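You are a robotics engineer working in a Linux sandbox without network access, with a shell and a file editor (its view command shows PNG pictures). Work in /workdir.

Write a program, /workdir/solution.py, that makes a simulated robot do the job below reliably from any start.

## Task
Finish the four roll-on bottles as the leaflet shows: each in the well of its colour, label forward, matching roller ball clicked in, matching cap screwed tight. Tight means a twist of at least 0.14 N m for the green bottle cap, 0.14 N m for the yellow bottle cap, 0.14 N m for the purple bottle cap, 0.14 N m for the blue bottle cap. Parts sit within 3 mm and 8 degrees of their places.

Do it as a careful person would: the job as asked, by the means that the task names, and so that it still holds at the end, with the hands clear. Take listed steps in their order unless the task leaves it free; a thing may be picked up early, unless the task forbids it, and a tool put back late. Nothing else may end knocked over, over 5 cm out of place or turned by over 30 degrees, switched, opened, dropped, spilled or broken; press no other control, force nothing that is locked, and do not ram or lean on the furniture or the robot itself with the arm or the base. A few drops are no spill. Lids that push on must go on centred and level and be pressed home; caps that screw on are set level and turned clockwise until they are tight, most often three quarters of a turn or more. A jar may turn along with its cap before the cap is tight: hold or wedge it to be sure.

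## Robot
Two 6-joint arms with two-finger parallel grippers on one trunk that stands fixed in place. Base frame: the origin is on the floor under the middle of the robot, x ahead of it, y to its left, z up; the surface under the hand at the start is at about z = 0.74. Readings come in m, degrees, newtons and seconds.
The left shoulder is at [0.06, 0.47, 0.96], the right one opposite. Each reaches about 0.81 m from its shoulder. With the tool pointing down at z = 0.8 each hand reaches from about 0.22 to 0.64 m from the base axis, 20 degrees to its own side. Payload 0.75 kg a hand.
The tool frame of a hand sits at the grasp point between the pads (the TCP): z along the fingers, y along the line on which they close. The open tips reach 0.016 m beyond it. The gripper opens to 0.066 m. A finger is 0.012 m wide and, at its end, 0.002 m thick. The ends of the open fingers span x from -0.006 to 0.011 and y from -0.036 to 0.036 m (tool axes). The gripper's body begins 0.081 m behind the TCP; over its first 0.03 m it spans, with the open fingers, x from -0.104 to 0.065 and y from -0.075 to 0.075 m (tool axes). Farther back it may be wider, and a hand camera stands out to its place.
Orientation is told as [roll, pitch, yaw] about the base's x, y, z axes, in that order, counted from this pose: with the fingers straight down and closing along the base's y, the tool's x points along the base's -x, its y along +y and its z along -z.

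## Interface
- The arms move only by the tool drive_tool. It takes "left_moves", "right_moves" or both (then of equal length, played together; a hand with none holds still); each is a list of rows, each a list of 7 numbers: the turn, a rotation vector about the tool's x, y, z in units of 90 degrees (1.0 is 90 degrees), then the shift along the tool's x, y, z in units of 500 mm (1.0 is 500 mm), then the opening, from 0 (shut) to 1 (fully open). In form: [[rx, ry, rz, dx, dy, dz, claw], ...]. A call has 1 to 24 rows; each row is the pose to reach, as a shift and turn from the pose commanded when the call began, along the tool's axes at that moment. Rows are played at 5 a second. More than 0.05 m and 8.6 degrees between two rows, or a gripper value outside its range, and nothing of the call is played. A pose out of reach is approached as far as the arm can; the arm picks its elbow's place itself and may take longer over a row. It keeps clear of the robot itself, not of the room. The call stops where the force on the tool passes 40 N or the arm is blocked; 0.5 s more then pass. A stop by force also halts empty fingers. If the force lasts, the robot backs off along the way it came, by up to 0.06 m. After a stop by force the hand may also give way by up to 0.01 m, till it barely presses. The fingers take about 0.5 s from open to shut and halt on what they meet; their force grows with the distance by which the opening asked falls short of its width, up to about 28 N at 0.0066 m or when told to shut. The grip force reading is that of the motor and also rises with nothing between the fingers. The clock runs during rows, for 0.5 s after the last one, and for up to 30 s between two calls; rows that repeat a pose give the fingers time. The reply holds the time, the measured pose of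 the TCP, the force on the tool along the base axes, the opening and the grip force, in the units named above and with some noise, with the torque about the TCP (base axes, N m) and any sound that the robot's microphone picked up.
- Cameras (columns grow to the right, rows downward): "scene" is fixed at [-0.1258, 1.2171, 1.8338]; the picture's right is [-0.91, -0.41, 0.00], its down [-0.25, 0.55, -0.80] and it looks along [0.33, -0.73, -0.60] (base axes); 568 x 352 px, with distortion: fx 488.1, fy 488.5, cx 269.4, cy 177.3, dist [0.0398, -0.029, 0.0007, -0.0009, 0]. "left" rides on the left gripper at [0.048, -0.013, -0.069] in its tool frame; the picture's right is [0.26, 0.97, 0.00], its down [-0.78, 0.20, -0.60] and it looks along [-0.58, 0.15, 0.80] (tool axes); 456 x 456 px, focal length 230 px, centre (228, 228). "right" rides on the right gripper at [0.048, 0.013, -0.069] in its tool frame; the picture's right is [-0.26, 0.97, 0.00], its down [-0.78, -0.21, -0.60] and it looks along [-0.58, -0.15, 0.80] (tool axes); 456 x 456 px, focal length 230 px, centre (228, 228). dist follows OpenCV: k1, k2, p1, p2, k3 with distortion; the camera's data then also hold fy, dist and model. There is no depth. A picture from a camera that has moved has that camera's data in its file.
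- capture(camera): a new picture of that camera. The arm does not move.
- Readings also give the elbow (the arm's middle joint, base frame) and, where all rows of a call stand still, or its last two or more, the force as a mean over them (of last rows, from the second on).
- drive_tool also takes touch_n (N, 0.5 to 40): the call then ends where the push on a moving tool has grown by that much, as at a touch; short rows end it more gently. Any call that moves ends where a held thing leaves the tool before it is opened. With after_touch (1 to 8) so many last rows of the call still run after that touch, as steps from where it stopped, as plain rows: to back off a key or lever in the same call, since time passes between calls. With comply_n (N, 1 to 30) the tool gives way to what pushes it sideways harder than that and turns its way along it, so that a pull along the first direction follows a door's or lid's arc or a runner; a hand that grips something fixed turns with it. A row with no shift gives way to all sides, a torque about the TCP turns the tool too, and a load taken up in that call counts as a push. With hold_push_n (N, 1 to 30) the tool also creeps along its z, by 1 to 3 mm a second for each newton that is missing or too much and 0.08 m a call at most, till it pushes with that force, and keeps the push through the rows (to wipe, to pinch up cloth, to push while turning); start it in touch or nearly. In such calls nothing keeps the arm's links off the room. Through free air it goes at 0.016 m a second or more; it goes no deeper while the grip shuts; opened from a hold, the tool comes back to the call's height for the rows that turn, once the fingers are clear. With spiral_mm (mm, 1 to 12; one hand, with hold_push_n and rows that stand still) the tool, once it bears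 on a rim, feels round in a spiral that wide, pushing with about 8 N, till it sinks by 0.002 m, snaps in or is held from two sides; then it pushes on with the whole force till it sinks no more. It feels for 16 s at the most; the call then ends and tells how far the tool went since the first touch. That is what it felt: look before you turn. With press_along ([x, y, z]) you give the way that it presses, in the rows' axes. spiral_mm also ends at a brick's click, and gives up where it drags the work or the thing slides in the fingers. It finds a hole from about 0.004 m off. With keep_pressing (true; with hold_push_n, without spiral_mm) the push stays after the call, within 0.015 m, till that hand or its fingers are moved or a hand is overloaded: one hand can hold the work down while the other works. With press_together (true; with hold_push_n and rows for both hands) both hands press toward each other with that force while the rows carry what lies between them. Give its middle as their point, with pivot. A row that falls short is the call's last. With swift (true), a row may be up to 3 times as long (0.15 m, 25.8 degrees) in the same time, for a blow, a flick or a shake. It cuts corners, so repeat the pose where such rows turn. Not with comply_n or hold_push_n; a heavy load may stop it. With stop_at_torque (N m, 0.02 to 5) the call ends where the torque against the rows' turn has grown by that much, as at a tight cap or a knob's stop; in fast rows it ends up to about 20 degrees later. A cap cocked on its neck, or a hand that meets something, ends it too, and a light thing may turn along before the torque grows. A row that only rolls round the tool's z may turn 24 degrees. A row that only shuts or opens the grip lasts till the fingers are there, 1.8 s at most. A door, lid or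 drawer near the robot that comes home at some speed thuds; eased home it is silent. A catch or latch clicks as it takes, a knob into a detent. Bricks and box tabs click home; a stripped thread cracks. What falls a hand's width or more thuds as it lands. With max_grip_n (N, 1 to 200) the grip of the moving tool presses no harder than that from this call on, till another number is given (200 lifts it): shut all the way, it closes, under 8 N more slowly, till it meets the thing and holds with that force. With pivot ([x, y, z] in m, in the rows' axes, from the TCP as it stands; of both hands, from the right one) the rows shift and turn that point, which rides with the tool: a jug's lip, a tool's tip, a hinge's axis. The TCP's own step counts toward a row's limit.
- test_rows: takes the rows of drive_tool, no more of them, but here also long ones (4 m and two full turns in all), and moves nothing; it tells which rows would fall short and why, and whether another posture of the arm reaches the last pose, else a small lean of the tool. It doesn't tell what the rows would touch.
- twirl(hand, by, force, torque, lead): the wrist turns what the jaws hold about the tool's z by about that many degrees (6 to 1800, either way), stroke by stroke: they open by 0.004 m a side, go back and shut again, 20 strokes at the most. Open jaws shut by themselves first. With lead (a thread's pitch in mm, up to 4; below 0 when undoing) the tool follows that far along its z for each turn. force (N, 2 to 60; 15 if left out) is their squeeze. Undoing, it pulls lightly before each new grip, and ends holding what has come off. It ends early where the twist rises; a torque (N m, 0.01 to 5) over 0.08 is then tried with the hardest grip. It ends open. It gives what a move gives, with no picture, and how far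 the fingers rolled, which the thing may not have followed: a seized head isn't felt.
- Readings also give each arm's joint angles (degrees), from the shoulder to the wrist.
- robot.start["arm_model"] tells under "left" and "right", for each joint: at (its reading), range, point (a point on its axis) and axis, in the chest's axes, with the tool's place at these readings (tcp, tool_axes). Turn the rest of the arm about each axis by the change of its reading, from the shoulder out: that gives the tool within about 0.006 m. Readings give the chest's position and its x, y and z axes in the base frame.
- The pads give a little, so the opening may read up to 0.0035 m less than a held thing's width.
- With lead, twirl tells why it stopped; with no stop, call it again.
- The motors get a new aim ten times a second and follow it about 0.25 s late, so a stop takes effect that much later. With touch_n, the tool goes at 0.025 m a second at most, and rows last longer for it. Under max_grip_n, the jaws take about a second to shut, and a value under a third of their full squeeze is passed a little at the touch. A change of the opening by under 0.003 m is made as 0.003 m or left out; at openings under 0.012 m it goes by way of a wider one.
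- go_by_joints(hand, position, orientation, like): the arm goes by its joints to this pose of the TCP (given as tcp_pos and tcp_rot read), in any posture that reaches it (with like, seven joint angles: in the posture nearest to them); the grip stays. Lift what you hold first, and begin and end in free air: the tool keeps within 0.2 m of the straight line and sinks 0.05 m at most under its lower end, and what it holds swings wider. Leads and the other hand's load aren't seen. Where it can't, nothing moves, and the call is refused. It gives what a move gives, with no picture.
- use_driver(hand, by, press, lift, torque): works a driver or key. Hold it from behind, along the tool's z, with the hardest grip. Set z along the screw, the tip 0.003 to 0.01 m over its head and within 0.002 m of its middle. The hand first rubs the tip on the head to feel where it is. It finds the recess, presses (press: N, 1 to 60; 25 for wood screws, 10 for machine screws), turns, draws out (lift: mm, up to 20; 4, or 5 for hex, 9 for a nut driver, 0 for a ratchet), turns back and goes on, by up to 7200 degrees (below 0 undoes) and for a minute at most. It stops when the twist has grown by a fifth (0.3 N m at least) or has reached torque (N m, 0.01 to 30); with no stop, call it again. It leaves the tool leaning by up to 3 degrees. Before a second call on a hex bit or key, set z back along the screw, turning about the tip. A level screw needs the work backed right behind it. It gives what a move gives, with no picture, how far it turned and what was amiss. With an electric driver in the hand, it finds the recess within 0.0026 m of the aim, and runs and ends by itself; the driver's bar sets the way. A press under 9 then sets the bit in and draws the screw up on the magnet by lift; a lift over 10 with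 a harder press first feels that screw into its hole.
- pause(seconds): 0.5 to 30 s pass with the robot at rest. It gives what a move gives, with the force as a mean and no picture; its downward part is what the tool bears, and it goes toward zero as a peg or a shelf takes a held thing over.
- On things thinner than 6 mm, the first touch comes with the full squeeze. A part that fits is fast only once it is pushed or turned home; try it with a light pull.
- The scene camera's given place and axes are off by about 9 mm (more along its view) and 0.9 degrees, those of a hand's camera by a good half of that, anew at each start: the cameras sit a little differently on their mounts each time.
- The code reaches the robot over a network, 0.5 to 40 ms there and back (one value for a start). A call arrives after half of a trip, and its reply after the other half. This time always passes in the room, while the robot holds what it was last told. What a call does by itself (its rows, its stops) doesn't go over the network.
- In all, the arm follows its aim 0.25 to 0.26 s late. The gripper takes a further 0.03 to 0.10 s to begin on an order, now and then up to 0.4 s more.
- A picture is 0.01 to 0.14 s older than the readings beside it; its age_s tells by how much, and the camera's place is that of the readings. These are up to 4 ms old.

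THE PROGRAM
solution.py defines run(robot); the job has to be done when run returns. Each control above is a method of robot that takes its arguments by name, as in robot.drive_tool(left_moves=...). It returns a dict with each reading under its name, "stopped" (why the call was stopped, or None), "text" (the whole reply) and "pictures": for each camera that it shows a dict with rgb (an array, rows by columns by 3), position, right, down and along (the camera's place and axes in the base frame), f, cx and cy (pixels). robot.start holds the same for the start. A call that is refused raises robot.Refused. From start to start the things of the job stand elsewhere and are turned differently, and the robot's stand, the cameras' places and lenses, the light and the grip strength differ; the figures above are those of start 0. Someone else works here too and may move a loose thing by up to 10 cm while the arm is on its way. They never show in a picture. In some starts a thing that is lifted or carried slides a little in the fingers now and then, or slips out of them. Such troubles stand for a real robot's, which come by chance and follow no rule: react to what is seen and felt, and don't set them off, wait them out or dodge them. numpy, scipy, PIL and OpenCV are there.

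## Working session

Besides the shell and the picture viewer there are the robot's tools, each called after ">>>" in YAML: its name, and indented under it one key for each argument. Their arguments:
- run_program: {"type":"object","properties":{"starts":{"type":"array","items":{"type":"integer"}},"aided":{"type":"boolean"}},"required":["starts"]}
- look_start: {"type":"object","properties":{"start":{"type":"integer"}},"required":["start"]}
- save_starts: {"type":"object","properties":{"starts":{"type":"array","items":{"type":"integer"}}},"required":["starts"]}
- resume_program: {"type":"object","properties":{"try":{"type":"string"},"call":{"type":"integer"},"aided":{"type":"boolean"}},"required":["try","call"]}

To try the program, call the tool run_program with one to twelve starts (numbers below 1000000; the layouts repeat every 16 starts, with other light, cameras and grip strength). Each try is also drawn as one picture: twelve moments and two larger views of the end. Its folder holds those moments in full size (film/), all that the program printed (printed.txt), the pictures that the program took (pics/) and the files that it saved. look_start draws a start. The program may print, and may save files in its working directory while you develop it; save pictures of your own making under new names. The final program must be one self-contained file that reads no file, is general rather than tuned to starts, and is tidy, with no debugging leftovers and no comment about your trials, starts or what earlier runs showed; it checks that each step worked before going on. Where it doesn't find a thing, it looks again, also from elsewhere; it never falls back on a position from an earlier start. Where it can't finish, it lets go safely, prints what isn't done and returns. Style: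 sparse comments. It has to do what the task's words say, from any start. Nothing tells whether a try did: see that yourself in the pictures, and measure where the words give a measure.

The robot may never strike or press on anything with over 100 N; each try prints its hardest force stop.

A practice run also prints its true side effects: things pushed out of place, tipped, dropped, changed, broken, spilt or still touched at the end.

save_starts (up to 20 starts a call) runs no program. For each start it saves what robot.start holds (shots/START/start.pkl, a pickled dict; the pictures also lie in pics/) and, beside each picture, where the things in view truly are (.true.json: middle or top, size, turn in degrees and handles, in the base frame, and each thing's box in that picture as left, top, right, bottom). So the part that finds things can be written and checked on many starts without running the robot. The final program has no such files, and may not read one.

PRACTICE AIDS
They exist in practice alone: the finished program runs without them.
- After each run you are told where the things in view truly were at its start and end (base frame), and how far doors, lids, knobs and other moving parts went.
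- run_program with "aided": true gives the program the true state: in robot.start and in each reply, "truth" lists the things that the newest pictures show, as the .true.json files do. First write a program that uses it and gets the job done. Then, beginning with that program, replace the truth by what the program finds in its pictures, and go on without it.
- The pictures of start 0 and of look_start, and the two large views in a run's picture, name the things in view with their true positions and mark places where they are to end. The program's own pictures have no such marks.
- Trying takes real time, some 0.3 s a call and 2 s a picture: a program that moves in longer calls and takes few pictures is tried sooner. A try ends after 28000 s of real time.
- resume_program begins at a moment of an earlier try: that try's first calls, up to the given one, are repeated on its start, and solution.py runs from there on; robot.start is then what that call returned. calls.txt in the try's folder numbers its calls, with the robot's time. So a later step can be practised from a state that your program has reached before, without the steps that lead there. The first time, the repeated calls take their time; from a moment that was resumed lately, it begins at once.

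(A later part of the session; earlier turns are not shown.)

```bash
cd /workdir; cat src/c_things.py
```

```text
# ---------------------------------------------------------------- the things

PITCH, RACK_TOP, WELL_Y, WELL_FLOOR = 55.0, 32.2, 6.0, 10.0
BOTTLE_HEIGHT = 74.0
PATCHES = [box([x - 15.27, x + 15.27], [-33.3, -15.7], [RACK_TOP]) for x in (np.arange(4) - 1.5) * PITCH]
SLEEVE = [np.array([[x, y, z] for x, y in ((14.4, -14.8), (14.8, -14.4), (14.8, 14.4), (14.4, 14.8))
                    for z in (5.4, 51.5)]) @ rot_z(k * np.pi / 2).T * MM for k in range(4)]
BODIES = {
    'rack': [box([-118, 118], [-38, 38], [0, RACK_TOP])],
    'bottle': [box([-15, 15], [-15, 15], [0, 57]), lathe((9, 57), (9, BOTTLE_HEIGHT), n=12)],
    'roller': [lathe((5.24, -11.5), (6.34, -10.08), (6.34, -3.67)), lathe((8.7, -3.67), (8.7, -2)),
               lathe((7.92, -2), (7.92, 6.16), (5.58, 8.44))],
    'cap': [lathe((12.5, -16.5), (12.5, 15.3), (11.2, 16.5))],
}
BALL = lathe((4.6, 8.5), (3.6, 10.3), (1.5, 11.5), n=12)
LYING = {'roller': (8.6 * MM, 95 * DEG), 'cap': (12.5 * MM, 90 * DEG)}


def resting(kind, x, y, yaw):
    """The pose of a thing on the table; a lying one's z runs from its lower end to its head, along yaw."""
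    height, tilt = LYING.get(kind, (0, 0))
    return pose(rot_z(yaw) @ rot_y(tilt), [x, y, TABLE + height])


def seen_faces(T):
    eye = inv(T)[:3, 3]
    return [k for k in range(4) if rot_z(k * np.pi / 2)[:, 0] @ eye > 0.025]


class Thing:
    """The rack, a bottle (label on its -y), a roller or a cap. state: lost, loose, held or fitted."""

    def __init__(self, kind, colour=None, T=None):
        self.kind, self.colour, self.T = kind, colour, T
        self.state = 'lost' if T is None else 'loose'
        self.clues = []

    def __str__(self):
        return f'{self.colour} {self.kind}' if self.colour else self.kind

    @property
    def place(self):
        return self.T[:3, 3]

    @property
    def yaw(self):
        return heading(self.T[:3, 2 if self.kind in LYING else 0])

    def model(self, covers):
        """Its coloured parts for a Fit."""
        def parts(T):
            if self.kind == 'rack':
                return [(colour, [apply(T, patch)], covers) for colour, patch in zip(COLOURS, PATCHES)]
            shapes = [SLEEVE[k] for k in seen_faces(T)] if self.kind == 'bottle' else BODIES[self.kind]
            own = [apply(T, BALL)] if self.kind == 'roller' and T[:3, 2] @ unit(T[:3, 3]) < 0.3 else []
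            return [(self.colour, [apply(T, shape) for shape in shapes], covers + own)]
        return parts


COMPASS = np.array([[np.cos(a), np.sin(a)] for a in np.arange(24) * np.pi / 12])
GUESSES = {'bottle': (np.arange(0, 90, 10) * DEG, 28 * MM), 'cap': (np.arange(0, 180, 10) * DEG, 12.5 * MM),
           'roller': (np.arange(0, 360, 15) * DEG, 8.6 * MM), 'patch': (np.arange(0, 180, 10) * DEG, RACK_TOP * MM)}


def blobs(view, colour):
    """The colour's blobs as (middle, extent in each direction, whether that extent is in sight)."""
    hidden = view.mask(view.fingers(), 3)
    mask = ((view.score(colour) > 0.5) & ~hidden).astype(np.uint8)
    mask = cv2.morphologyEx(mask, cv2.MORPH_CLOSE, np.ones((3, 3)))
    beside = cv2.dilate(hidden.astype(np.uint8), np.ones((5, 5))) > 0
    for contour in cv2.findContours(mask, cv2.RETR_EXTERNAL, cv2.CHAIN_APPROX_NONE)[0]:
        if cv2.contourArea(contour) > 45:
            uv = contour[:, 0]
            cut = beside[uv[:, 1], uv[:, 0]] | ~view.within(uv, 1)
            reach = (uv - uv.mean(0)) @ COMPASS.T
            whole = ~((reach > reach.max(0) - 0.7) & cut[:, None]).any(0)
            if whole.mean() > 0.6:
                yield uv.mean(0), reach.max(0) + 0.4, whole


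def match_blob(view, camera, kind, middle, extent, whole):
    """The kind's resting pose that best explains a blob, as (misfit, x, y, yaw)."""
    yaws, height = GUESSES[kind]
    spot, back = view.on_plane(middle, TABLE + height, camera), inv(camera)
    best = (np.inf, 0, 0, 0)
    if not (0.15 < spot[0] < 0.8 and abs(spot[1]) < 0.55 and norm(spot - camera[:3, 3]) < 0.5):
        return best
    for yaw in yaws:
        T = back @ resting(kind, spot[0], spot[1], yaw)
        shapes = ([PATCHES[0] - PATCHES[0].mean(0) * [1, 1, 0]] if kind == 'patch' else
                  [SLEEVE[k] for k in seen_faces(T)] if kind == 'bottle' else BODIES[kind])
        if shapes:
            shown = ((view.project(apply(T, np.vstack(shapes))) - middle) @ COMPASS.T).max(0)
            A, size = np.column_stack([COMPASS, shown])[whole], shown.mean()
            x = np.linalg.solve(A.T @ A, A.T @ (extent - shown)[whole])
            form = np.std(A @ x - (extent - shown)[whole])
            misfit = np.hypot(form / (0.3 + 0.025 * size), x[2] / (0.07 + 0.5 / size))
            if misfit < best[0]:
                best = (misfit, *view.on_plane(middle + x[:2], TABLE + height, camera)[:2], yaw)
    return best


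class Hint:
    """What a blob in a picture may be."""

    def __init__(self, view, kind, colour, weight, x, y, yaw):
        self.view, self.kind, self.colour, self.weight = view, kind, colour, weight
        self.place, self.yaw = np.array([x, y]), yaw


def hints_in(view, colours=COLOURS):
    camera, hints = view.camera, []
    for colour in colours:
        for middle, extent, whole in blobs(view, colour):
            matches = {kind: match_blob(view, camera, kind, middle, extent, whole) for kind in GUESSES}
            limit = min(3., min(match[0] for match in matches.values()) + 1)
            trust = min(1., extent.mean() / 12) * whole.mean() ** 2
            hints += [Hint(view, kind, colour, trust * np.exp(-misfit ** 2 / 4), *where)
                      for kind, (misfit, *where) in matches.items() if misfit < limit]
    return hints


def clusters(hints, radius):
    """Groups of hints at one place, the weightiest first."""
    groups = []
    while hints:
        near = [[b for b in hints if norm(a.place - b.place) < radius] for a in hints]
        groups.append(max(near, key=lambda group: sum(hint.weight for hint in group)))
        hints = [hint for hint in hints if hint not in groups[-1]]
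    return groups


def rack_from(hints, radius):
    """The rack's pose on which most of the coloured patches agree, and those patches."""
    patches = [hint for hint in hints if hint.kind == 'patch']
    middles = np.array([PATCHES[COLOURS.index(hint.colour)].mean(0) for hint in patches])
    best = (0, None, [])
    for (i, a), (j, b) in itertools.combinations(enumerate(patches), 2):
        gap = middles[j] - middles[i]
        if a.view is b.view and gap[0] and abs(norm(b.place - a.place) / norm(gap) - 1) < 0.12:
            yaw = heading(b.place - a.place) - heading(gap)
            T = resting('rack', *(a.place - (rot_z(yaw) @ middles[i])[:2]), yaw)
            near = [hint for hint, at in zip(patches, apply(T, middles)) if norm(hint.place - at[:2]) < radius]
            weight = sum(hint.weight for hint in near) * len({hint.colour for hint in near})
            if weight > best[0]:
                best = (weight, T, near)
    return best[1:]


def label_clue(view, bottle, T, hidden):
    """For each face of the bottle, evidence for (above 0) or against its bearing the label."""
    clue, eye = np.zeros(4), inv(T)[:3, 3]
    grid = np.array([[14.8, y, z] for z in range(12, 47) for y in range(-11, 12)]) * MM
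    score, level = view.score(bottle.colour), view.rgb.min(2)
    for k in range(4):
        points = grid @ rot_z(k * np.pi / 2).T
        frontal = unit(eye - points.mean(0)) @ rot_z(k * np.pi / 2)[:, 0]
        uv = view.project(apply(T, points)).reshape(35, 23, 2)
        shown = (view.within(uv) & (sample(hidden, uv) < 0.5)).all(1)
        if frontal < 0.25 or not shown[10:25].all():
            continue
        rows = np.log(sample(level, uv).mean(1) + 8)
        plain = shown & (sample(score, uv).mean(1) > 0.7)
        if plain.sum() >= 6:
            band = np.convolve(rows, np.ones(5) / 5, 'same')[13:22].max() - np.percentile(rows[plain], 30)
            size = frontal * view.f * 8 * MM / norm(eye)
            clue[k] = ramp(size, 1.5, 5) * np.clip((band - 0.2) / 0.1, -1.3, 2)
    return clue


def opening_clue(view, cap, T, hidden):
    """Evidence that the cap is open at its -z end (above 0) or at the other."""
    eye = inv(T)[:3, 3]
    end = np.sign(eye[2])
    frontal = unit(eye - [0, 0, end * 0.0165])[2] * end
    if frontal < 0.25:
        return 0.
    radii = (2, 4, 6, 8, 9.3, 11.3)
    uv = view.project(apply(T, lathe(*[(r, end * 16.5) for r in radii], n=24))).reshape(6, 24, 2)
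    if not (view.within(uv) & (sample(hidden, uv) < 0.5)).all():
        return 0.
    level = np.log(sample(view.value, uv) + 8)
    hollow = np.median(level[5]) - np.percentile(level[:5], 15)
    size = frontal * view.f * 20 * MM / norm(eye)
    cap.debug = (hollow, size, end)
    return -end * ramp(size, 5, 14) * np.clip((hollow - 0.1) / 0.08, -1, 2)
```

```bash
cd /workdir; cat src/d_world.py
```

```text
# ---------------------------------------------------------------- the table and the arms' errors

ARM_ERRORS = np.concatenate([[2 * DEG] * 6, [5 * MM] * 3, [0.5 * DEG] * 3, [1.5 * MM] * 3, [0.6 * DEG] * 3])
VIEW_ERRORS = np.array([0.4 * MM] * 3 + [0.1 * DEG] * 3)
ON_TABLE = np.array([4 * MM, 4 * MM, 2 * MM, 1 * DEG, 1 * DEG, 15 * DEG])
CLOSE_UP = np.array([4 * MM, 4 * MM, 0.5 * MM, 0.4 * DEG, 0.4 * DEG, 15 * DEG])


class Sighting:
    """A thing's pose in one picture (camera frame), with the information that the picture gives on it."""

    def __init__(self, view, thing, T, information, pull):
        self.view, self.thing, self.T = view, thing, T
        values, vectors = np.linalg.eigh(information)
        keep = values > 1.
        self.root = np.sqrt(values[keep])[:, None] * vectors.T[keep]
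        self.aim = vectors.T[keep] @ pull / np.sqrt(values[keep])


def bearing(hint, thing):
    """A hint as a sighting that tells only in which direction the thing lies."""
    camera = hint.view.camera
    height = GUESSES[hint.kind][1]
    spot = np.append(hint.place, TABLE + height)
    own = PATCHES[COLOURS.index(hint.colour)].mean(0) if hint.kind == 'patch' else UP * height * (hint.kind == 'bottle')
    lever = thing.T[:3, :3] @ own
    ray = spot - camera[:3, 3]
    across = np.eye(3) - np.outer(unit(ray), unit(ray))
    J = across @ np.hstack([np.eye(3), np.cross(lever, np.eye(3))]) * hint.view.f / norm(ray) / 1.5
    return Sighting(hint.view, thing, inv(camera) @ pose(thing.T[:3, :3], spot - lever), J.T @ J * hint.weight, np.zeros(6))


def adjust(arms, sightings, rounds=6):
    """Finds the arms' errors and the things' places that agree best with all sightings."""
    things = list(dict.fromkeys(s.thing for s in sightings))
    views = list(dict.fromkeys(s.view for s in sightings))
    spreads = ([ARM_ERRORS] * len(arms) + [VIEW_ERRORS] * len(views) + [[0.1, 0.1, 1.]] * len(things))
    ends = np.cumsum([0] + [len(spread) for spread in spreads])
    slots = {key: np.arange(a, b) for key, a, b in zip(arms + views + things, ends, ends[1:])}
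    prior = np.concatenate(spreads) ** -2.
    slack = {view: np.zeros(6) for view in views}
    for scale in np.geomspace(20, 3, rounds):
        H, g, cameras = np.diag(prior), np.zeros(len(prior)), {}
        for arm in arms:
            g[slots[arm]] = -arm.errors * prior[slots[arm]]
        for view in views:
            g[slots[view]] = -slack[view] * prior[slots[view]]
            C = view.camera
            moved = [view.arm.tool_at(view.joints, 1e-5 * e) @ view.arm.mount for e in np.eye(len(ARM_ERRORS))]
            J = np.array([[*(M - C)[:3, 3], *(M[:3, :3] @ C[:3, :3].T)[[2, 0, 1], [1, 2, 0]]] for M in moved]).T / 1e-5
            cameras[view] = pose(turn(slack[view][3:]) @ C[:3, :3], C[:3, 3] + slack[view][:3]), np.hstack([J, np.eye(6)])
        for s in sightings:
            camera, J = cameras[s.view]
            seen = camera @ s.T
            spin = Rotation.from_matrix(s.thing.T[:3, :3] @ seen[:3, :3].T).as_rotvec()
            error = s.root @ np.concatenate([s.thing.place - seen[:3, 3], spin]) - s.aim
            lever = np.eye(6)
            lever[:3, 3:] = np.cross(seen[:3, 3] - camera[:3, 3], np.eye(3))
            A = s.root @ np.hstack([-lever @ J, np.eye(6)[:, [0, 1, 5]]])
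            columns = np.concatenate([slots[s.view.arm], slots[s.view], slots[s.thing]])
            s.weight = 1 / (1 + error @ error / scale ** 2)
            H[np.ix_(columns, columns)] += s.weight * A.T @ A
            g[columns] -= s.weight * A.T @ error
        step = np.linalg.solve(H, g)
        for arm in arms:
            arm.errors = arm.errors + step[slots[arm]]
        for view in views:
            slack[view] = slack[view] + step[slots[view]]
        for thing in things:
            x, y, yaw = step[slots[thing]]
            thing.T = pose(rot_z(yaw) @ thing.T[:3, :3], thing.place + [x, y, 0])


class World:
    def __init__(self, arms):
        self.arms = arms
        self.rack = Thing('rack')
        self.parts = {(kind, colour): Thing(kind, colour) for kind in ('bottle', 'roller', 'cap') for colour in COLOURS}

    def known(self):
        return [thing for thing in [self.rack, *self.parts.values()] if thing.state != 'lost']

    def covers(self, view, thing, T):
        """The fingers and the things that may hide the thing at T, in the camera frame."""
        back, shapes = inv(view.camera), view.fingers()
        middle = apply(back @ T, BODIES[thing.kind][0].mean(0))
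        for other in self.known():
            if other.kind == thing.kind and other.colour == thing.colour:
                continue
            if other.kind == 'rack' and thing.kind == 'bottle' and thing.state == 'fitted':
                shapes.append(apply(back @ T, box([-15, 15], [-15, 15], [0, RACK_TOP - WELL_FLOOR])))
                continue
            for shape in BODIES[other.kind]:
                points = apply(back @ other.T, shape)
                if other.kind == 'rack':
                    eye, spot = inv(back @ other.T)[:3, 3], apply(inv(other.T), T[:3, 3])
                    nearer = ((np.sign(spot[:2]) * (eye - spot)[:2] < 0) | (abs(spot[:2]) < [0.118, 0.038])).all()
                else:
                    nearer = thing.kind == 'rack' or norm(points.mean(0)) < norm(middle)
                if nearer:
                    shapes.append(points)
        return shapes

    def fit(self, view, thing, T=None, spread=ON_TABLE, search=0., axes=np.eye(3), across=(1, 1, 0)):
        """Fits the thing near the pose T (base frame) in one picture; None if it is out of view."""
        T = thing.T if T is None else T
        camera = view.camera
        guess = inv(camera) @ T
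        middle = apply(guess, BODIES[thing.kind][0].mean(0))
        if middle[2] < 0.03 or not view.within(view.project(middle), -200 if thing.kind == 'rack' else -10):
            return None
        model, axes = thing.model(self.covers(view, thing, T)), camera[:3, :3].T @ axes
        start = best_shift(view, model, guess, lattice(search * np.array(across), search / 6) @ axes.T) if search else None
        fit = Fit(view, model, guess, spread, axes, start)
        fit.pose = camera @ fit.T
        return fit

    def sight(self, view, thing):
        fit = self.fit(view, thing)
        if fit and fit.good > 0.6 and fit.seen > 25:
            return Sighting(view, thing, fit.T, fit.information, fit.pull)

    def support(self, views, thing):
        """How well the pictures bear out the thing's pose, and the pose refined."""
        total, shifts = 0., []
        for view in views:
            if norm(view.camera[:3, 3] - thing.place) < 0.45:
                fit = self.fit(view, thing, spread=ON_TABLE * 0.6)
                if fit and fit.good > 0.5:
                    weight = min(fit.seen, 70) / 70 * ramp(fit.good, 0.5, 0.9)
                    moved = Thing(thing.kind, T=fit.pose)
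                    shifts.append([weight, *(moved.place - thing.place)[:2], wrap(moved.yaw - thing.yaw)])
                    total += weight
        if not total:
            return 0., thing.T
        x, y, yaw = np.average(np.array(shifts)[:, 1:], 0, np.array(shifts)[:, 0])
        return total, resting(thing.kind, thing.place[0] + x, thing.place[1] + y, thing.yaw + yaw)

    def in_rack(self, place):
        return self.rack.T is not None and (abs(apply(inv(self.rack.T), [*place[:2], TABLE])[:2]) < [0.118, 0.038]).all()

    def rough_calibration(self, views):
        hints = [hint for view in views for hint in hints_in(view)]
        self.rack.T, patches = rack_from(hints, 0.03)
        sightings = [bearing(hint, self.rack) for hint in patches]
        for kind, colour in self.parts:
            own = [h for h in hints if (h.kind, h.colour) == (kind, colour) and not self.in_rack(h.place)]
            for group in clusters(own, 0.025)[:1]:
                thing = Thing(kind, colour, resting(kind, *group[0].place, 0))
                sightings += [bearing(hint, thing) for hint in group]
        adjust(self.arms, sightings)

    def discover(self, views, things, enough=0.9):
        """Looks for the things in the pictures, with nothing assumed of their places."""
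        colours = [c for c in COLOURS if any(thing.colour in (c, None) for thing in things)]
        hints = [hint for view in views for hint in hints_in(view, colours)]
        for thing in things:
            if thing.kind == 'rack':
                poses = [T for T in rack_from(hints, 0.008)[:1] if T is not None]
            else:
                rivals = [other.place[:2] for other in self.known() if other is not thing and other.kind != 'rack']
                own = [h for h in hints if (h.kind, h.colour) == (thing.kind, thing.colour) and not self.in_rack(h.place)
                       and all(norm(h.place - rival) > 0.012 for rival in rivals)]
                poses = []
                for group in clusters(own, 0.01)[:3]:
                    place = np.average([hint.place for hint in group], 0, [hint.weight for hint in group])
                    yaws = [hint.yaw for hint in sorted(group, key=lambda hint: -hint.weight)[:3]]
                    yaws += [yaws[0] + np.pi] * (thing.kind == 'roller')
                    poses += [resting(thing.kind, *place, yaw) for yaw in yaws]
            trials = [self.support(views, Thing(thing.kind, thing.colour, T)) for T in poses]
            support, T = max(trials, key=lambda trial: trial[0], default=(0, None))
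            if support > enough:
                if thing.T is None or norm(thing.place - T[:3, 3]) > 3 * MM:
                    thing.T, thing.clues = T, []
                thing.state = 'loose'

    def calibrate(self, views):
        for _ in range(2):
            sightings = [self.sight(view, thing) for view in views for thing in self.known()
                         if norm(view.camera[:3, 3] - thing.place) < 0.5]
            adjust(self.arms, [s for s in sightings if s])

    def read_clues(self, view, thing, fit=None):
        """Notes what the picture tells of a bottle's label or a cap's open end, and turns the pose to suit."""
        fit = fit or self.fit(view, thing, spread=ON_TABLE * 0.5)
        if thing.kind not in ('bottle', 'cap') or not fit or fit.good < 0.5:
            return
        hidden = view.mask(self.covers(view, thing, thing.T), 2).astype(np.float32)
        if thing.kind == 'cap':
            clue = opening_clue(view, thing, fit.T, hidden)
            clue = np.array([clue, -clue]) / 2
        else:
            clue = np.roll(label_clue(view, thing, fit.T, hidden), 1)
        thing.clues.append(clue)
        k = int(np.argmax(sum(thing.clues)))
        thing.clues = [np.roll(c, -k) for c in thing.clues]
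        thing.T = thing.T @ pose(rot_x(k * np.pi) if thing.kind == 'cap' else rot_z(k * np.pi / 2))


def certainty(thing):
    """By how much the thing's pose leads the best of its look-alikes."""
    if thing.kind not in ('bottle', 'cap'):
        return np.inf
    return sum(thing.clues)[0] - sum(thing.clues)[1:].max() if thing.clues else 0.
```

```bash
cd /workdir; cat src/e_arm.py src/f_plan.py
```

```text
# ---------------------------------------------------------------- an arm

OPEN = 0.066
ROW_SHIFT, ROW_TURN = 0.046, 8.2 * DEG
FRICTION = np.radians([0.1, 0.3, 0.45, 0.15, 0.18, 0.12])
GIVE = np.radians([0.4, 0.25, 0.33, 0.87, 0.36, 6.2])


def camera_pose(picture):
    axes = np.column_stack([picture['right'], picture['down'], picture['along']])
    return pose(Rotation.from_matrix(axes).as_matrix(), picture['position'])


def between(A, B, share):
    return A @ twist(untwist(inv(A) @ B) * share)


def steps(A, B, shift, spin=ROW_TURN):
    x = untwist(inv(A) @ B)
    count = int(np.ceil(max(norm(x[:3]) / shift, norm(x[3:]) / spin, 1e-6)))
    return [A @ twist(x * k / count) for k in range(1, count + 1)]


class Arm:
    """Moves in true poses: it allows for the errors of its readings and for its soft, rubbing joints."""

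    def __init__(self, robot, side):
        self.robot, self.side = robot, side
        self.shoulder = np.array(robot.start['chest position']) + [0.06, 0.47 * SIDES[side], 0]
        self.errors, self.mount = np.zeros(len(ARM_ERRORS)), MOUNTS[side]
        self.note(robot.start)
        self.told_mount = inv(self.read) @ camera_pose(robot.start['pictures'][side])
        self.aim, self.goal, self.in_step = self.read, self.joints, False
        self.way, self.trim, self.opening = np.zeros(6), np.zeros(6), OPEN
        self.held = self.grasp = None

    def note(self, reply):
        self.reply = reply
        R = Rotation.from_euler('xyz', reply[f'{self.side}_tcp_rot'], degrees=True).as_matrix() @ DOWN
        self.read = pose(R, reply[f'{self.side}_tcp_pos'])
        self.joints = backward(self.shoulder, self.read)
        self.width = reply[f'{self.side}_gripper_width']
        self.force = np.array(reply[f'{self.side}_ft_force'])
        self.torque = np.array(reply[f'{self.side}_wrist_torque'])

    def tool_at(self, joints, extra=0):
        e = self.errors + extra
        return shifted(twist(e[6:12]) @ forward(np.zeros(3), joints + e[:6])[0] @ twist(e[12:]), self.shoulder)

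    def joints_for(self, T):
        e = self.errors
        return backward(np.zeros(3), inv(twist(e[6:12])) @ shifted(T, -self.shoulder) @ inv(twist(e[12:]))) - e[:6]

    @property
    def tool(self):
        return self.tool_at(self.joints)

    def order(self, joints):
        """The pose to command so that the joints come to rest at these angles."""
        T, elbow = forward(np.zeros(3), joints)
        wrist, out = T[:3, 3] - T[:3, 2] * HAND, rot_z(joints[0])[:, 0]
        beyond = (1.25 * (wrist - elbow) + 0.072 * T[:3, 2]) @ out
        load = np.array([0, beyond + 2 * elbow @ out, beyond, 0, 0, 0])
        lag = self.way * (FRICTION + [0, 0.65 * DEG * abs(load[1]), 0, 0, 0, 0])
        return forward(self.shoulder, joints - load * np.radians([0, 1.45, 1.2, 0, 0, 0]) + lag + self.trim)[0]

    def play(self, aims, **options):
        """Commands the poses one a row; returns whether all were played."""
        while aims:
            rows, turned, last = [], 0., self.aim
            for aim in aims[:24]:
                turned += norm(untwist(inv(last) @ aim)[3:])
                if turned > 170 * DEG:
                    break
                x, last = untwist(inv(self.aim) @ aim), aim
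                rows.append([*map(float, x[3:] / (np.pi / 2)), *map(float, x[:3] / 0.5), self.opening / OPEN])
            self.note(self.robot.drive_tool(**{f'{self.side}_moves': rows}, **options))
            self.aim, aims = last, aims[len(rows):]
            if self.reply['stopped'] or 'hold_push_n' in options:
                self.lose_step()
                return not self.reply['stopped']
        return True

    def lose_step(self):
        """The robot has changed the commanded pose; it is guessed until the next free move resets it."""
        self.goal, self.trim, self.way = self.joints, np.zeros(6), np.zeros(6)
        self.aim, self.in_step = self.order(self.joints), False

    def regain_step(self, joints=None):
        self.goal = self.goal if joints is None else joints
        aim = self.order(self.goal)
        angles = np.insert(self.goal / DEG, 2, 0) * np.where([1, 0, 0, 0, 1, 0, 1], -SIDES[self.side], 1)
        rpy = Rotation.from_matrix(aim[:3, :3] @ DOWN).as_euler('xyz', degrees=True)
        self.note(self.robot.go_by_joints(hand=self.side, position=aim[:3, 3].tolist(), orientation=rpy.tolist(),
                                          like=angles.tolist()))
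        self.aim, self.in_step = aim, True

    def follow(self, path, shift=ROW_SHIFT, rest=1, **options):
        """Moves through a list of joint angles, with rows of at most shift."""
        aims = [self.aim]
        for joints in path:
            change = joints - self.goal
            self.way = np.where(abs(change) > 0.05 * DEG, np.sign(change), self.way)
            self.goal = joints
            aims += steps(aims[-1], self.order(joints), shift)
        return self.play(aims[1:] + aims[-1:] * rest, **options)

    def line(self, start, end, shift=0.02):
        return [self.joints_for(T) for T in steps(start, end, shift)]

    def move(self, T, speed=0.1, rest=1, learn=False, **options):
        """Moves straight to T; with learn, later moves make up for what it then lacks."""
        done = self.follow(self.line(self.tool_at(self.goal), T, speed / 5), min(ROW_SHIFT, 0.4 * speed), rest, **options)
        if learn and done:
            self.trim = np.clip(self.trim + 0.8 * (self.goal - self.joints), -3 * DEG, 3 * DEG)
        return done

    def jacobian(self, joints):
        T = self.tool_at(joints)
        moved = [self.tool_at(joints + 1e-6 * e) for e in np.eye(6)]
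        return np.array([[*(M - T)[:3, 3], *(M[:3, :3] @ T[:3, :3].T)[[2, 0, 1], [1, 2, 0]]] for M in moved]).T / 1e-6

    def straining(self, T, push, point, torque=0.):
        """The joint angles to aim at so that the tool, held at T, pushes down on the point and twists about it."""
        joints, force = self.joints_for(T), -push * UP
        return joints + GIVE * (self.jacobian(joints).T @ [*force, *(np.cross(point - T[:3, 3], force) + torque * UP)])

    def press(self, T, push, point):
        return self.follow([self.straining(T, push, point)], 0.005, 2)

    def heard(self, sound):
        return any(line.startswith('heard') and sound in line for line in self.reply['text'].splitlines())

    def open_to(self, width, rest=3, **options):
        self.opening = float(np.clip(width, 0, OPEN))
        self.play([self.aim] * rest, **options)

    def look(self):
        picture = self.robot.capture(camera=self.side)['pictures'][self.side]
        self.joints = backward(self.shoulder, camera_pose(picture) @ inv(self.told_mount))
        view = View(picture, self, self.joints, self.width)
        if self.held:
            self.held.T = view.tool @ self.grasp
        return view


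# ---------------------------------------------------------------- room to move

CELL, MAP_CORNER, MAP_SIZE = 0.005, np.array([0.2, -0.55]), (130, 220)
LOWEST = np.radians([-120, -90, 24, -160, 17, -166])
HIGHEST = np.radians([120, 68, 160, 160, 120, 166])


def shell(x, y, z, step):
    """Points on the faces of a box (mm)."""
    ticks = [np.linspace(a, b, int(np.ceil((b - a) / step)) + 1) for a, b in (x, y, z)]
    points = np.stack(np.meshgrid(*ticks), -1).reshape(-1, 3)
    return points[((points == points.min(0)) | (points == points.max(0))).any(1)] * MM


HAND_POINTS = np.vstack([shell([-25, 25], [-75, 75], [-105, -75], 25), shell([25, 66], [-24, 24], [-92, -60], 16),
                         shell([-110, -30], [-26, 26], [-135, -95], 27), shell([-32, 32], [-32, 32], [-235, -105], 33)])
FINGER_POINTS = np.vstack([np.linspace(a, b, 8) for a, b in (([-5, 0, 16], [-27, 5, -53]), ([10, 0, 16], [20, 4, -36]),
                                                             ([-5, 2, 16], [-27, 27, -53]), ([10, 2, 16], [20, 26, -36]),
                                                             ([3, 2, 16], [-3, 27, -45]))]
                          + [shell([-27, 25], [5, 27], [-72, -45], 27) / MM]) * MM
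PLATFORM = (pose(None, [0, 0, 0.6]), np.array([0.19, 0.7, 0.235]))


def bounds(T, shape):
    return T @ pose(None, (shape.max(0) + shape.min(0)) / 2), (shape.max(0) - shape.min(0)) / 2


class Room:
    """What stands on the table besides the job's things: tall boards, and a map of low things."""

    def __init__(self, world, views):
        cells = np.stack(np.meshgrid(*map(np.arange, MAP_SIZE), indexing='ij'), -1) * CELL + MAP_CORNER
        grid = np.dstack([cells, np.full(MAP_SIZE, TABLE)])
        odd, seen = np.zeros(MAP_SIZE), np.zeros(MAP_SIZE)
        for view in views:
            camera = view.camera
            back, points = inv(camera), apply(inv(camera), grid)
            uv = view.project(points)
            own = [apply(back @ thing.T, shape) for thing in world.known() for shape in BODIES[thing.kind]]
            hidden = view.mask(view.fingers() + own, 4).astype(np.float32)
            weight = (points[..., 2] > 0.02) * view.within(uv) * (sample(hidden, uv) < 0.1)
            weight = weight * ramp((camera[2, 3] - TABLE) / np.linalg.norm(points, axis=-1), 0.3, 0.55)
            u, v = view.wood - np.clip(view.wood - WOOD, -0.1, 0.1) * 0.7
            foreign = np.maximum(ramp(u - view.u, 0.1, 0.2), ramp(abs(view.v - v), 0.3, 0.45))
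            foreign = np.maximum(foreign, ramp(view.value, 45, 25))
            odd, seen = odd + weight * sample(foreign.astype(np.float32), uv), seen + weight
        taken = ((odd > 0.6 * seen) & (seen > 0.1)).astype(np.uint8)
        taken = cv2.morphologyEx(cv2.morphologyEx(taken, cv2.MORPH_OPEN, np.ones((2, 2))), cv2.MORPH_CLOSE, np.ones((3, 3)))
        for thing in world.known():
            corners = apply(thing.T, np.vstack(BODIES[thing.kind]))[:, :2]
            outline_cells = cv2.convexHull(np.round((corners - MAP_CORNER) / CELL).astype(np.int32)[:, ::-1].copy())
            cv2.fillConvexPoly(taken, outline_cells, 0)
            cv2.polylines(taken, [outline_cells], True, 0, 5)
        self.places = np.array([thing.place[:2] for thing in world.known()])
        taken[cells[..., 0] < self.places[:, 0].min()] = 0
        self.gap = cv2.distanceTransform(1 - taken, cv2.DIST_L2, 5) * CELL - CELL
        self.boxes = [PLATFORM]
        wide = cv2.morphologyEx(taken * (cells[..., 0] > 0.5), cv2.MORPH_OPEN, np.ones((3, 25)), borderValue=0)
        count, labels = cv2.connectedComponents(wide)
        for k in range(1, count):
            front = cells[labels == k][:, 0].min()
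            ys = cells[(labels == k) & (cells[..., 0] < front + 0.04)][:, 1]
            board = box([0, 150], [ys.min() / MM - 10, ys.max() / MM + 10], [0, 280])
            self.boxes.append(bounds(pose(rot_y(12 * DEG), [front - 0.005, 0, TABLE]), board))


class Obstacles:
    """Distances to the room and to all known things but those left out."""

    def __init__(self, world, without=()):
        boxes = world.room.boxes + [bounds(thing.T, shape) for thing in world.known()
                                    if thing not in without and thing.state != 'held'
                                    for shape in ([np.vstack(BODIES['roller'])] if thing.kind == 'roller'
                                                  else BODIES[thing.kind])]
        backs = np.array([inv(T) for T, _ in boxes])
        self.turns, self.shifts = backs[:, :3, :3].reshape(-1, 3).T, backs[:, :3, 3].ravel()
        self.halves = np.concatenate([half for _, half in boxes])
        self.gap = world.room.gap

    def distance(self, points):
        d = (abs(points @ self.turns + self.shifts) - self.halves).reshape(len(points), -1, 3)
        outside = np.maximum(d, 0)
        squared = np.einsum('pbk,pbk->pb', outside, outside).min()
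        nearest = np.sqrt(squared) if squared else d.max(2).min()
        i, j = np.clip(((points[:, :2] - MAP_CORNER) / CELL + 0.5).astype(int), 0, np.array(MAP_SIZE) - 1).T
        return min(nearest, np.maximum(self.gap[i, j], points[:, 2] - TABLE - 0.058).min())

    def body(self, T):
        points = apply(T, HAND_POINTS)
        return min(self.distance(points), points[:, 2].min() - TABLE)

    def fingers(self, T, width):
        return self.distance(apply(T, np.vstack(jaws(FINGER_POINTS, width))))

    def cost(self, T, width):
        """How cramped the hand is at T: 0 if free, infinite if it would touch."""
        body = self.body(T)
        fingers = self.fingers(T, width) if body > 0.003 else -1
        if fingers < -0.001:
            return np.inf
        return 5 * ramp(body, 0.022, 0.003) ** 3 + 6 * ramp(fingers, 0.01, -0.001) ** 3


def strain(joints):
    """How awkward a posture is: 0 if easy, infinite if out of reach."""
    if (joints < LOWEST).any() or (joints > HIGHEST).any():
        return np.inf
    q = joints / DEG
    return float(2 * ramp(q[2], 55, 24) ** 2 + 2 * ramp(q[4], 38, 17) ** 2 + ramp(abs(q[3]), 95, 160)
                 + ramp(q[4], 105, 120) + 0.5 * ramp(abs(q[5]), 130, 166) + ramp(q[2], 140, 160))


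def posture_cost(arm, T, rise=0.05):
    """The strain at T and where the hand hovers above it."""
    low = arm.joints_for(T)
    cost = strain(low)
    if cost < np.inf:
        high = arm.joints_for(shifted(T, rise * UP))
        cost = max(cost, 0.7 * strain(high)) if abs(high - low).max() < 35 * DEG else np.inf
    return cost


def cheapest(options, first, second, tries=60):
    """The option with the least sum of two costs, as (cost, option); the second cost is slow to find."""
    best = (np.inf, None)
    ranked = sorted(((first(option), k) for k, option in enumerate(options)))
    for cost, k in ranked[:tries]:
        if cost >= best[0]:
            break
        cost += second(options[k])
        if cost < best[0]:
            best = (cost, options[k])
    return best


def joint_line(arm, start, end):
    count = int(np.ceil(abs(end - start).max() / (4 * DEG))) + 1
    dense = [start + (end - start) * k / count for k in range(count + 1)]
    poses = [forward(arm.shoulder, q)[0] for q in dense]
    rows = [max(norm(x[:3]) / ROW_SHIFT, norm(x[3:]) / ROW_TURN) for x in
            (untwist(inv(A) @ B) for A, B in zip(poses, poses[1:]))]
    count = int(np.ceil(max(rows) * count * 1.1)) or 1
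    return [start + (end - start) * k / count for k in range(1, count + 1)]


def raised(arm, T, height, inward):
    """Joint angles with the hand lifted from T to the height, and drawn toward the shoulder if need be."""
    toward = unit((arm.shoulder - T[:3, 3] + HAND * T[:3, 2]) * [1, 1, 0])
    for drawn in np.arange(inward, 0.3, 0.005):
        joints = arm.joints_for(shifted(T, UP * max(0, height - T[2, 3]) + drawn * toward))
        if joints[2] > LOWEST[2]:
            break
    return np.clip(joints, LOWEST - 5 * DEG, HIGHEST + 2 * DEG)


def route(arm, obstacles, T):
    """Legs of joint angles that take the hand, and what it holds, to T by way of free air."""
    here, start, end = arm.tool_at(arm.goal), arm.goal, arm.joints_for(T)
    load = apply(arm.grasp, np.vstack(BODIES[arm.held.kind])[::3]) if arm.held else np.zeros((1, 3))

    def room(P):
        points = np.vstack([apply(P, load), *apply(P, np.array(jaws(FINGER_POINTS, max(arm.width, arm.opening))))])
        return min(obstacles.body(P), obstacles.distance(points), points[:, 2].min() - TABLE)

    def slack(joints):
        P = arm.tool_at(joints)
        away = [untwist(inv(E) @ P) for E in (here, T)]
        needed = [free - 0.002 + 0.25 * (norm(x[:3]) + 0.03 * norm(x[3:])) for free, x in zip(ends, away)]
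        return room(P) - min(0.022, *needed)

    ends, best = (room(here), room(T)), (-0.014, None)
    for height, inward in sorted(itertools.product((0, 0.86, 0.89, 0.92, 0.96, 1.), (0, 0.05, 0.11)),
                                 key=lambda o: max(o[0], 0.85) + 1.5 * o[1]):
        stops = [start, raised(arm, here, height, inward), raised(arm, T, height, inward), end]
        if inward:
            stops[1:3] = [raised(arm, here, min(height, 0.89), 0), *stops[1:3], raised(arm, T, min(height, 0.89), 0)]
        stops = stops[:1] + [b for a, b in zip(stops, stops[1:-1]) if min(abs(b - a).max(), abs(b - end).max()) > DEG] + [end]
        legs = [joint_line(arm, a, b) for a, b in zip(stops, stops[1:])]
        path = [start] + sum(legs, [])
        worst = min(min(slack((a + b) / 2), slack(b)) for a, b in zip(path, path[1:]))
        if worst > best[0]:
            best = (worst, legs)
        if worst >= 0:
            break
    if best[1] is None:
        raise Trouble('no free way for the arm')
    return best[1]


def viewpoint(arms, obstacles, spot, wish, distance, busy):
    """An arm and a tool pose from which the camera sees the spot; wish rates the direction to the camera."""
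    options = []
    for arm, yaw, lean, far in itertools.product(arms, np.arange(0, 360, 20) * DEG, np.radians([-10, 5, 20, 35]),
                                                 (distance, 1.4 * distance)):
        R = facing(yaw, lean)
        sight = R @ unit([-0.36, 0, 0.93])
        T = pose(R, spot - sight * far - R @ arm.mount[:3, 3])
        if strain(arm.joints_for(T)) < np.inf:
            options.append((arm, T, wish(-sight) + (far - distance) * 20 + 0.5 * (arm is not busy)))
    _, best = cheapest(options, lambda o: posture_cost(*o[:2], 0.02) + o[2] + 0.3 * abs(o[0].joints_for(o[1]) - o[0].goal).max(),
                       lambda o: obstacles.cost(shifted(o[1], -0.012 * UP), OPEN))
    if best is None:
        raise Trouble('no place to look from')
    return best[:2]
```

```bash
cd /workdir; cat src/g_grips.py src/h_hands.py src/i_job.py
```

```text
# ---------------------------------------------------------------- choosing grips

PAD = 3 * MM
TIPS = np.array([[-1.5, 1, 14.3], [8.1, 2, 16]]) * MM
WIDTHS = {'bottle': 30 * MM, 'roller': 16.5 * MM, 'cap': 25 * MM}
WIDER_TO_TAKE, WIDER_TO_LEAVE = 13 * MM, 9 * MM
SEAT_HEIGHTS = {'roller': BOTTLE_HEIGHT + 3.67, 'cap': BOTTLE_HEIGHT + 6}


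class Grip:
    """The pads on a point of a thing, with the tips reaching drop below it; grasp is the thing's pose in the hand."""

    def __init__(self, thing, point, R, drop, width, cost, family=None):
        tips = np.vstack(jaws(TIPS, width + WIDER_TO_TAKE)) - [PAD, 0, 0]
        crossing = ((tips @ -R[2]).max() - drop) / -R[2, 2]
        self.grasp = inv(pose(R, point - R @ [PAD, 0, crossing])) @ thing.T
        self.width, self.family = width, family
        self.cost = cost + 3 * ramp(crossing, 9.5 * MM, 13.5 * MM) if crossing < 13.5 * MM else np.inf


def grips(thing):
    """The ways to take a loose thing; those of a family seat it alike, those of none cannot seat it."""
    width = WIDTHS[thing.kind]
    if thing.kind == 'bottle':
        return [Grip(thing, thing.place + 44 * MM * UP, facing(thing.yaw + k * np.pi / 2, lean * DEG), 14 * MM, width,
                     ramp(abs(lean), 20, 60) + ramp(lean, 0, -15), (k, lean)) for k in range(4) for lean in range(-50, 61, 5)]
    point = apply(thing.T, UP * MM * (4.5 if thing.kind == 'roller' else 6))
    drop = point[2] - TABLE - (1.5 if thing.kind == 'roller' else 2.5) * MM
    found = [Grip(thing, point, facing(thing.yaw + k * np.pi, lean * DEG, roll * DEG), drop, width,
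                  2 * ramp(abs(lean), 35, 60) + abs(roll) / 20, (k, lean))
             for k in range(2) for lean in range(-50, 51, 5) for roll in (0, -10, 10, -20, 20)]
    if thing.kind == 'roller':
        found += [Grip(thing, thing.place, facing(thing.yaw + k * np.pi / 2, lean * DEG), drop, 23 * MM, 2.5)
                  for k in (1, 3) for lean in range(-50, 51, 5)]
    return [grip for grip in found if grip.cost < np.inf]


def well(world, colour):
    return world.rack.T @ pose(None, np.array([(COLOURS.index(colour) - 1.5) * PITCH, WELL_Y, WELL_FLOOR]) * MM)


def seats(world, thing):
    """The poses in which the thing may end."""
    if thing.kind == 'bottle':
        return [well(world, thing.colour)]
    top = world.parts['bottle', thing.colour].place + SEAT_HEIGHTS[thing.kind] * MM * UP
    return [pose(rot_z(spin), top) for spin in np.arange(0, 360, 10) * DEG]


def above_seat(world, thing):
    return Obstacles(world, [world.parts[kind, thing.colour] for kind in ('bottle', 'roller', thing.kind)
                             if thing.kind != 'bottle' or kind == 'bottle'])


def seating(world, thing, arm, grasp, obstacles):
    """The cost and the pose of the thing's best seat when it is held so."""
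    targets, back = seats(world, thing), inv(grasp)
    lean = np.arccos(-(targets[0] @ back)[2, 2])
    if lean > 88 * DEG:
        return np.inf, None
    cost, target = cheapest(targets, lambda T: posture_cost(arm, T @ back),
                            lambda T: obstacles.cost(T @ back, WIDTHS[thing.kind] + WIDER_TO_LEAVE))
    return cost + 1.5 * ramp(lean, 50 * DEG, 75 * DEG) + 4 * ramp(lean, 72 * DEG, 82 * DEG), target


def free_spots(world, obstacles):
    """Places on the table, among those of the parts, where a thing may be put down for a new grip."""
    hull = cv2.convexHull(world.room.places.astype(np.float32))
    spots = []
    for x, y in itertools.product(np.arange(0.28, 0.52, 0.02), np.arange(-0.3, 0.31, 0.02)):
        if cv2.pointPolygonTest(hull, (x, y), True) > 0.015:
            free = obstacles.distance(np.array([[x, y, TABLE + 0.01]]))
            if free > 0.032:
                spots.append((min(free, 0.065), np.array([x, y])))
    chosen = []
    for _, spot in sorted(spots, key=lambda s: abs(s[1][0] - 0.38) * 0.1 + abs(s[1][1]) * 0.03 - s[0]):
        if all(norm(spot - other) > 0.06 for other in chosen):
            chosen.append(spot)
    return chosen[:10]


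class Planner:
    """Finds which arm takes a thing with which grip, and where it puts it."""

    def __init__(self, world, thing):
        self.world, self.thing = world, thing
        self.around = Obstacles(world, [thing])
        self.ways = [(arm, grip) for arm in world.arms for grip in grips(thing)]
        self.takes = np.array([self.taking(arm, grip, thing.T) for arm, grip in self.ways])

    def taking(self, arm, grip, T):
        tool = T @ inv(grip.grasp)
        cost = grip.cost + posture_cost(arm, tool)
        return cost + self.around.cost(tool, grip.width + WIDER_TO_TAKE) if cost < np.inf else cost

    def choose(self, detour):
        """(arm, grip, spot): the spot is None if the grip takes the thing to its seat; detour is a spot's cost."""
        ends, above = {}, above_seat(self.world, self.thing)
        for arm, grip in self.ways:
            if grip.family and (arm, grip.family) not in ends:
                ends[arm, grip.family] = seating(self.world, self.thing, arm, grip.grasp, above)[0]
        ends = np.array([ends.get((arm, grip.family), np.inf) for arm, grip in self.ways])
        ends[ends > 5] = np.inf
        k = int(np.argmin(self.takes + ends))
        cost, choice = self.takes[k] + ends[k], (*self.ways[k], None)
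        if cost > detour:
            cost, choice = min((cost, choice), self.by_way_of_spot(ends, detour, cost), key=lambda o: o[0])
        if cost == np.inf:
            raise Trouble(f'no way to reach the {self.thing}')
        self.cost = cost
        return choice

    def by_way_of_spot(self, ends, detour, limit):
        def unlike(costs):
            kept = []
            for k in np.argsort(costs + [0.01 * grip.cost for _, grip in self.ways]):
                arm, grip = self.ways[k]
                if costs[k] < np.inf and all(arm is not a or norm(untwist(grip.grasp @ inv(g.grasp))[3:]) > 24 * DEG
                                             for _, a, g in kept):
                    kept.append((costs[k], arm, grip))
            return kept[:10]

        def best(options, T, limit):
            found = (limit, None)
            for cost, arm, grip in options:
                if cost + grip.cost < found[0]:
                    found = min(found, (cost + self.taking(arm, grip, T), (arm, grip)), key=lambda o: o[0])
            return found

        firsts, seconds, choice = unlike(self.takes), unlike(ends), None
        for spot in free_spots(self.world, self.around):
            for yaw in np.arange(0, 360, 20) * DEG:
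                T = resting(self.thing.kind, *spot, yaw)
                second, way = best(seconds, T, limit - detour)
                if way:
                    first, way = best(firsts, T, 2 * (limit - detour - second))
                if way:
                    limit, choice = detour + first / 2 + second, (*way, T)
        return limit if choice else np.inf, choice


def boxed_in(world, thing):
    """Whether the thing would be hard to take once the bottles stand in the rack."""
    bottles = [world.parts['bottle', colour] for colour in COLOURS]
    now = [bottle.T for bottle in bottles]
    for bottle in bottles:
        bottle.T = shifted(well(world, bottle.colour), 0.015 * UP)
    later = Planner(world, thing).takes.min()
    for bottle, T in zip(bottles, now):
        bottle.T = T
    return later > 3 and later > Planner(world, thing).takes.min() + 1


# ---------------------------------------------------------------- looking, taking and putting down

SURVEY = ((0.30, 0.28, 0.94, 0, -10), (0.43, 0.29, 0.93, 10, 10), (0.47, 0.30, 0.92, 50, 20), (0.41, 0.13, 0.93, 80, 0),
          (0.30, 0.12, 0.93, 95, 10), (0.43, 0.08, 0.93, 0, 15), (0.36, 0.12, 0.93, 0, 50), (0.29, 0.04, 0.94, 0, 0),
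          (0.42, 0.22, 0.93, -90, 10), (0.47, 0.20, 0.93, -100, 45), (0.47, 0.22, 0.93, -165, -10))
IN_HAND = np.array([0.3 * MM, 0.3 * MM, 0.3 * MM, 0.7 * DEG, 0.4 * DEG, 0.7 * DEG])
SLID = np.array([4 * MM, 0.5 * MM, 4 * MM, 1 * DEG, 0.7 * DEG, 1 * DEG])
SWUNG = np.array([4 * MM, 0.5 * MM, 4 * MM, 3 * DEG, 12 * DEG, 3 * DEG])


class Changed(Trouble):
    """A thing is not where it was."""


class Hands:
    def __init__(self, robot):
        self.robot = robot
        self.arms = [Arm(robot, side) for side in SIDES]
        self.world = World(self.arms)

    def rest_pose(self, arm):
        return pose(DOWN, [0.27, 0.45 * SIDES[arm.side], 1.02])

    def survey(self):
        """Pictures the table from all round, and finds from that the things and the arms' own errors."""
        world, views = self.world, []
        for arm in self.arms:
            arm.regain_step(arm.joints_for(self.rest_pose(arm)))
        for arm in self.arms:
            sign, own = SIDES[arm.side], []
            for x, y, z, yaw, lean in SURVEY:
                T = pose(facing(yaw * sign * DEG, lean * DEG), [x, y * sign, z])
                arm.follow(joint_line(arm, arm.goal, arm.joints_for(T)), rest=2)
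                own.append(arm.look())
            arm.follow(joint_line(arm, arm.goal, arm.joints_for(self.rest_pose(arm))))
            arm.mount, _ = find_mount(own, arm.side)
            views += own
        world.rough_calibration(views)
        world.discover(views, [world.rack, *world.parts.values()])
        world.calibrate(views)
        for thing, view in itertools.product(world.known(), views):
            world.read_clues(view, thing)
        world.room = Room(world, views)
        self.busy = None

    def travel(self, arm, T, without=()):
        """Takes the hand to T through free air, after the other hand has made room."""
        if self.busy not in (None, arm):
            self.park()
        self.busy = arm
        legs = route(arm, Obstacles(self.world, without), T)
        if not arm.in_step:
            if len(legs) > 1:
                arm.follow(legs.pop(0), 0.03)
            arm.regain_step()
        arm.trim = np.zeros(6)
        if not arm.follow([joints for leg in legs for joints in leg + leg[-1:] * 2], rest=0):
            raise Trouble(f'the arm was stopped: {arm.reply["stopped"]}')

    def park(self):
        if self.busy:
            self.travel(self.busy, self.rest_pose(self.busy))
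            self.busy = None

    def look_at(self, spot, wish, distance):
        arm, T = viewpoint(self.arms, Obstacles(self.world), spot, wish, distance, self.busy)
        arm.opening = OPEN
        self.travel(arm, T)
        return arm.look()

    def refit(self, view, thing, search=6 * MM):
        """Measures a thing on the table anew; returns its pose as this picture has it, or None."""
        for reach in (0, search):
            fit = self.world.fit(view, thing, spread=CLOSE_UP, search=reach)
            if fit and fit.good > 0.6 and fit.seen > 40:
                seen = Thing(thing.kind, T=fit.pose)
                thing.T = resting(thing.kind, *seen.place[:2], seen.yaw)
                self.world.read_clues(view, thing, fit)
                return pose(thing.T[:3, :3], seen.place)

    def find(self, thing, views=()):
        """Searches for a thing, from its last known place outward."""
        last = np.array([0.42, 0.]) if thing.T is None else thing.place[:2]
        spots = sorted(itertools.product((0.3, 0.44, 0.58), np.linspace(-0.32, 0.32, 5)), key=lambda spot: norm(spot - last))
        thing.state, views = 'lost', list(views)
        for spot in [None, last, *spots]:
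            if spot is not None:
                try:
                    views.append(self.look_at(np.append(spot, TABLE), lambda eye: 3 * (1 - eye[2]), 0.21))
                except Trouble:
                    continue
            self.world.discover(views[-4:], [thing], 0.6)
            if thing.state == 'loose':
                for view in views:
                    self.world.read_clues(view, thing)
                return
        raise Trouble(f'the {thing} cannot be found')

    def examine(self, thing):
        """Looks until it is sure where a bottle's label or a cap's open end is."""
        tried = []
        for _ in range(6):
            if certainty(thing) >= 1:
                return
            if thing.kind == 'bottle':
                sides, spot = [thing.T[:3, :3] @ rot_z((k - 1) * np.pi / 2)[:, 0] for k in range(4)], thing.place + 0.03 * UP
                odds = np.exp(2 * sum(thing.clues, np.zeros(4)))
            else:
                sides, spot, odds = [thing.T[:3, 2], -thing.T[:3, 2]], thing.place, np.ones(2)
            others = Obstacles(self.world, [thing])

            def wish(eye):
                gain = odds @ ramp(np.array(sides) @ eye, 0.25, 0.5 if thing.kind == 'bottle' else 0.75) / odds.max()
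                hidden = others.distance(spot + np.outer(np.arange(0.02, 0.12, 0.01), eye)) < 0.008
                return 5 * (2 - gain) + 5 * hidden + 3 * sum(eye @ old > 0.9 for old in tried)

            view = self.look_at(spot, wish, 0.125)
            tried.append(unit(view.camera[:3, 3] - spot))
            if self.refit(view, thing) is None:
                self.find(thing, [view])
        if certainty(thing) <= 0:
            raise Trouble(f'cannot tell which way the {thing} faces')

    def feel_in_hand(self, arm, view):
        """Measures how the held thing sits in the fingers; returns whether it was seen there."""
        thing, tool = arm.held, view.tool
        fits = [self.world.fit(view, thing, tool @ arm.grasp, spread, reach, tool[:3, :3], (1, 0, 1))
                for spread, reach in ((IN_HAND, 0), (SLID, 9 * MM), (SWUNG, 9 * MM))]
        scores = [fit.good - 0.1 * k if fit and fit.seen > 30 else 0 for k, fit in enumerate(fits)]
        if max(scores) > 0.5:
            thing.T = fits[int(np.argmax(scores))].pose
            arm.grasp = inv(tool) @ thing.T
        return max(scores) > 0.5

    def take(self, arm, thing, grip):
        arm.opening = OPEN
        planned = thing.T
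        self.travel(arm, shifted(planned @ inv(grip.grasp), 0.05 * UP))
        view = arm.look()
        seen = self.refit(view, thing)
        if seen is None:
            self.find(thing, [view])
        if seen is None or norm(untwist(inv(planned) @ thing.T)[3:]) > 12 * DEG:
            raise Changed(f'the {thing} has moved')
        arm.opening = grip.width + WIDER_TO_TAKE
        tool = seen @ inv(grip.grasp)
        arm.move(shifted(tool, 0.025 * UP), learn=True)
        arm.move(shifted(tool, 0.008 * UP), 0.05, learn=True)
        arm.move(tool, 0.04)
        arm.open_to(0, 1)
        if not grip.width - 5 * MM < arm.width < grip.width + 4 * MM:
            arm.open_to(grip.width + WIDER_TO_TAKE)
            arm.move(shifted(tool, 0.05 * UP))
            raise Changed(f'the fingers missed the {thing}')
        grasp = inv(arm.tool) @ seen
        grasp[:3, 3] += grip.grasp[1, 3] * np.array([0, 1, 0]) - grasp[1, 3] * np.array([0, 1, 0])
        arm.held, arm.grasp, thing.state = thing, pose(grip.grasp[:3, :3], grasp[:3, 3]), 'held'
        arm.move(shifted(tool, 0.04 * UP))
        self.feel_in_hand(arm, arm.look())

    def let_go(self, arm, rise=0.05):
        thing, tool = arm.held, arm.tool
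        thing.T = tool @ arm.grasp
        arm.open_to(arm.width + 2 * MM + WIDER_TO_LEAVE, 1)
        arm.held = arm.grasp = None
        thing.state = 'loose'
        arm.move(shifted(tool, rise * UP))

    def put_down(self, arm, spot):
        thing = arm.held
        tool = spot @ inv(arm.grasp)
        self.travel(arm, shifted(tool, 0.04 * UP))
        arm.move(shifted(tool, 0.012 * UP), learn=True)
        arm.move(shifted(tool, -0.001 * UP), 0.04)
        self.let_go(arm)
        thing.T = resting(thing.kind, *thing.place[:2], thing.yaw)

    def fetch(self, thing):
        """Takes the thing so that it can be seated, by way of the table if need be; returns the arm."""
        detour = 2.5
        for _ in range(8):
            if thing.state == 'lost':
                self.find(thing)
            self.examine(thing)
            arm, grip, spot = Planner(self.world, thing).choose(detour)
            try:
                self.take(arm, thing, grip)
                if spot is None:
                    return arm
                self.put_down(arm, spot)
                detour += 2
            except Changed as change:
                print(change)
        raise Trouble(f'no good grip on the {thing}')


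# ---------------------------------------------------------------- the job

class Job(Hands):
    def set_bottle(self, colour):
        world = self.world
        bottle = world.parts['bottle', colour]
        arm = self.fetch(bottle)
        self.travel(arm, shifted(well(world, colour) @ inv(arm.grasp), 0.055 * UP))
        view = arm.look()
        self.feel_in_hand(arm, view)
        self.refit(view, world.rack)
        tool = well(world, colour) @ inv(arm.grasp)
        arm.move(shifted(tool, 0.04 * UP), learn=True)
        arm.move(shifted(tool, 0.028 * UP), 0.05, learn=True)
        arm.look()
        arm.move(shifted(tool, 0.014 * UP), 0.04)
        arm.move(shifted(tool, -0.001 * UP), 0.04)
        self.let_go(arm)
        bottle.state, bottle.T = 'fitted', well(world, colour)
        arm.look()
```

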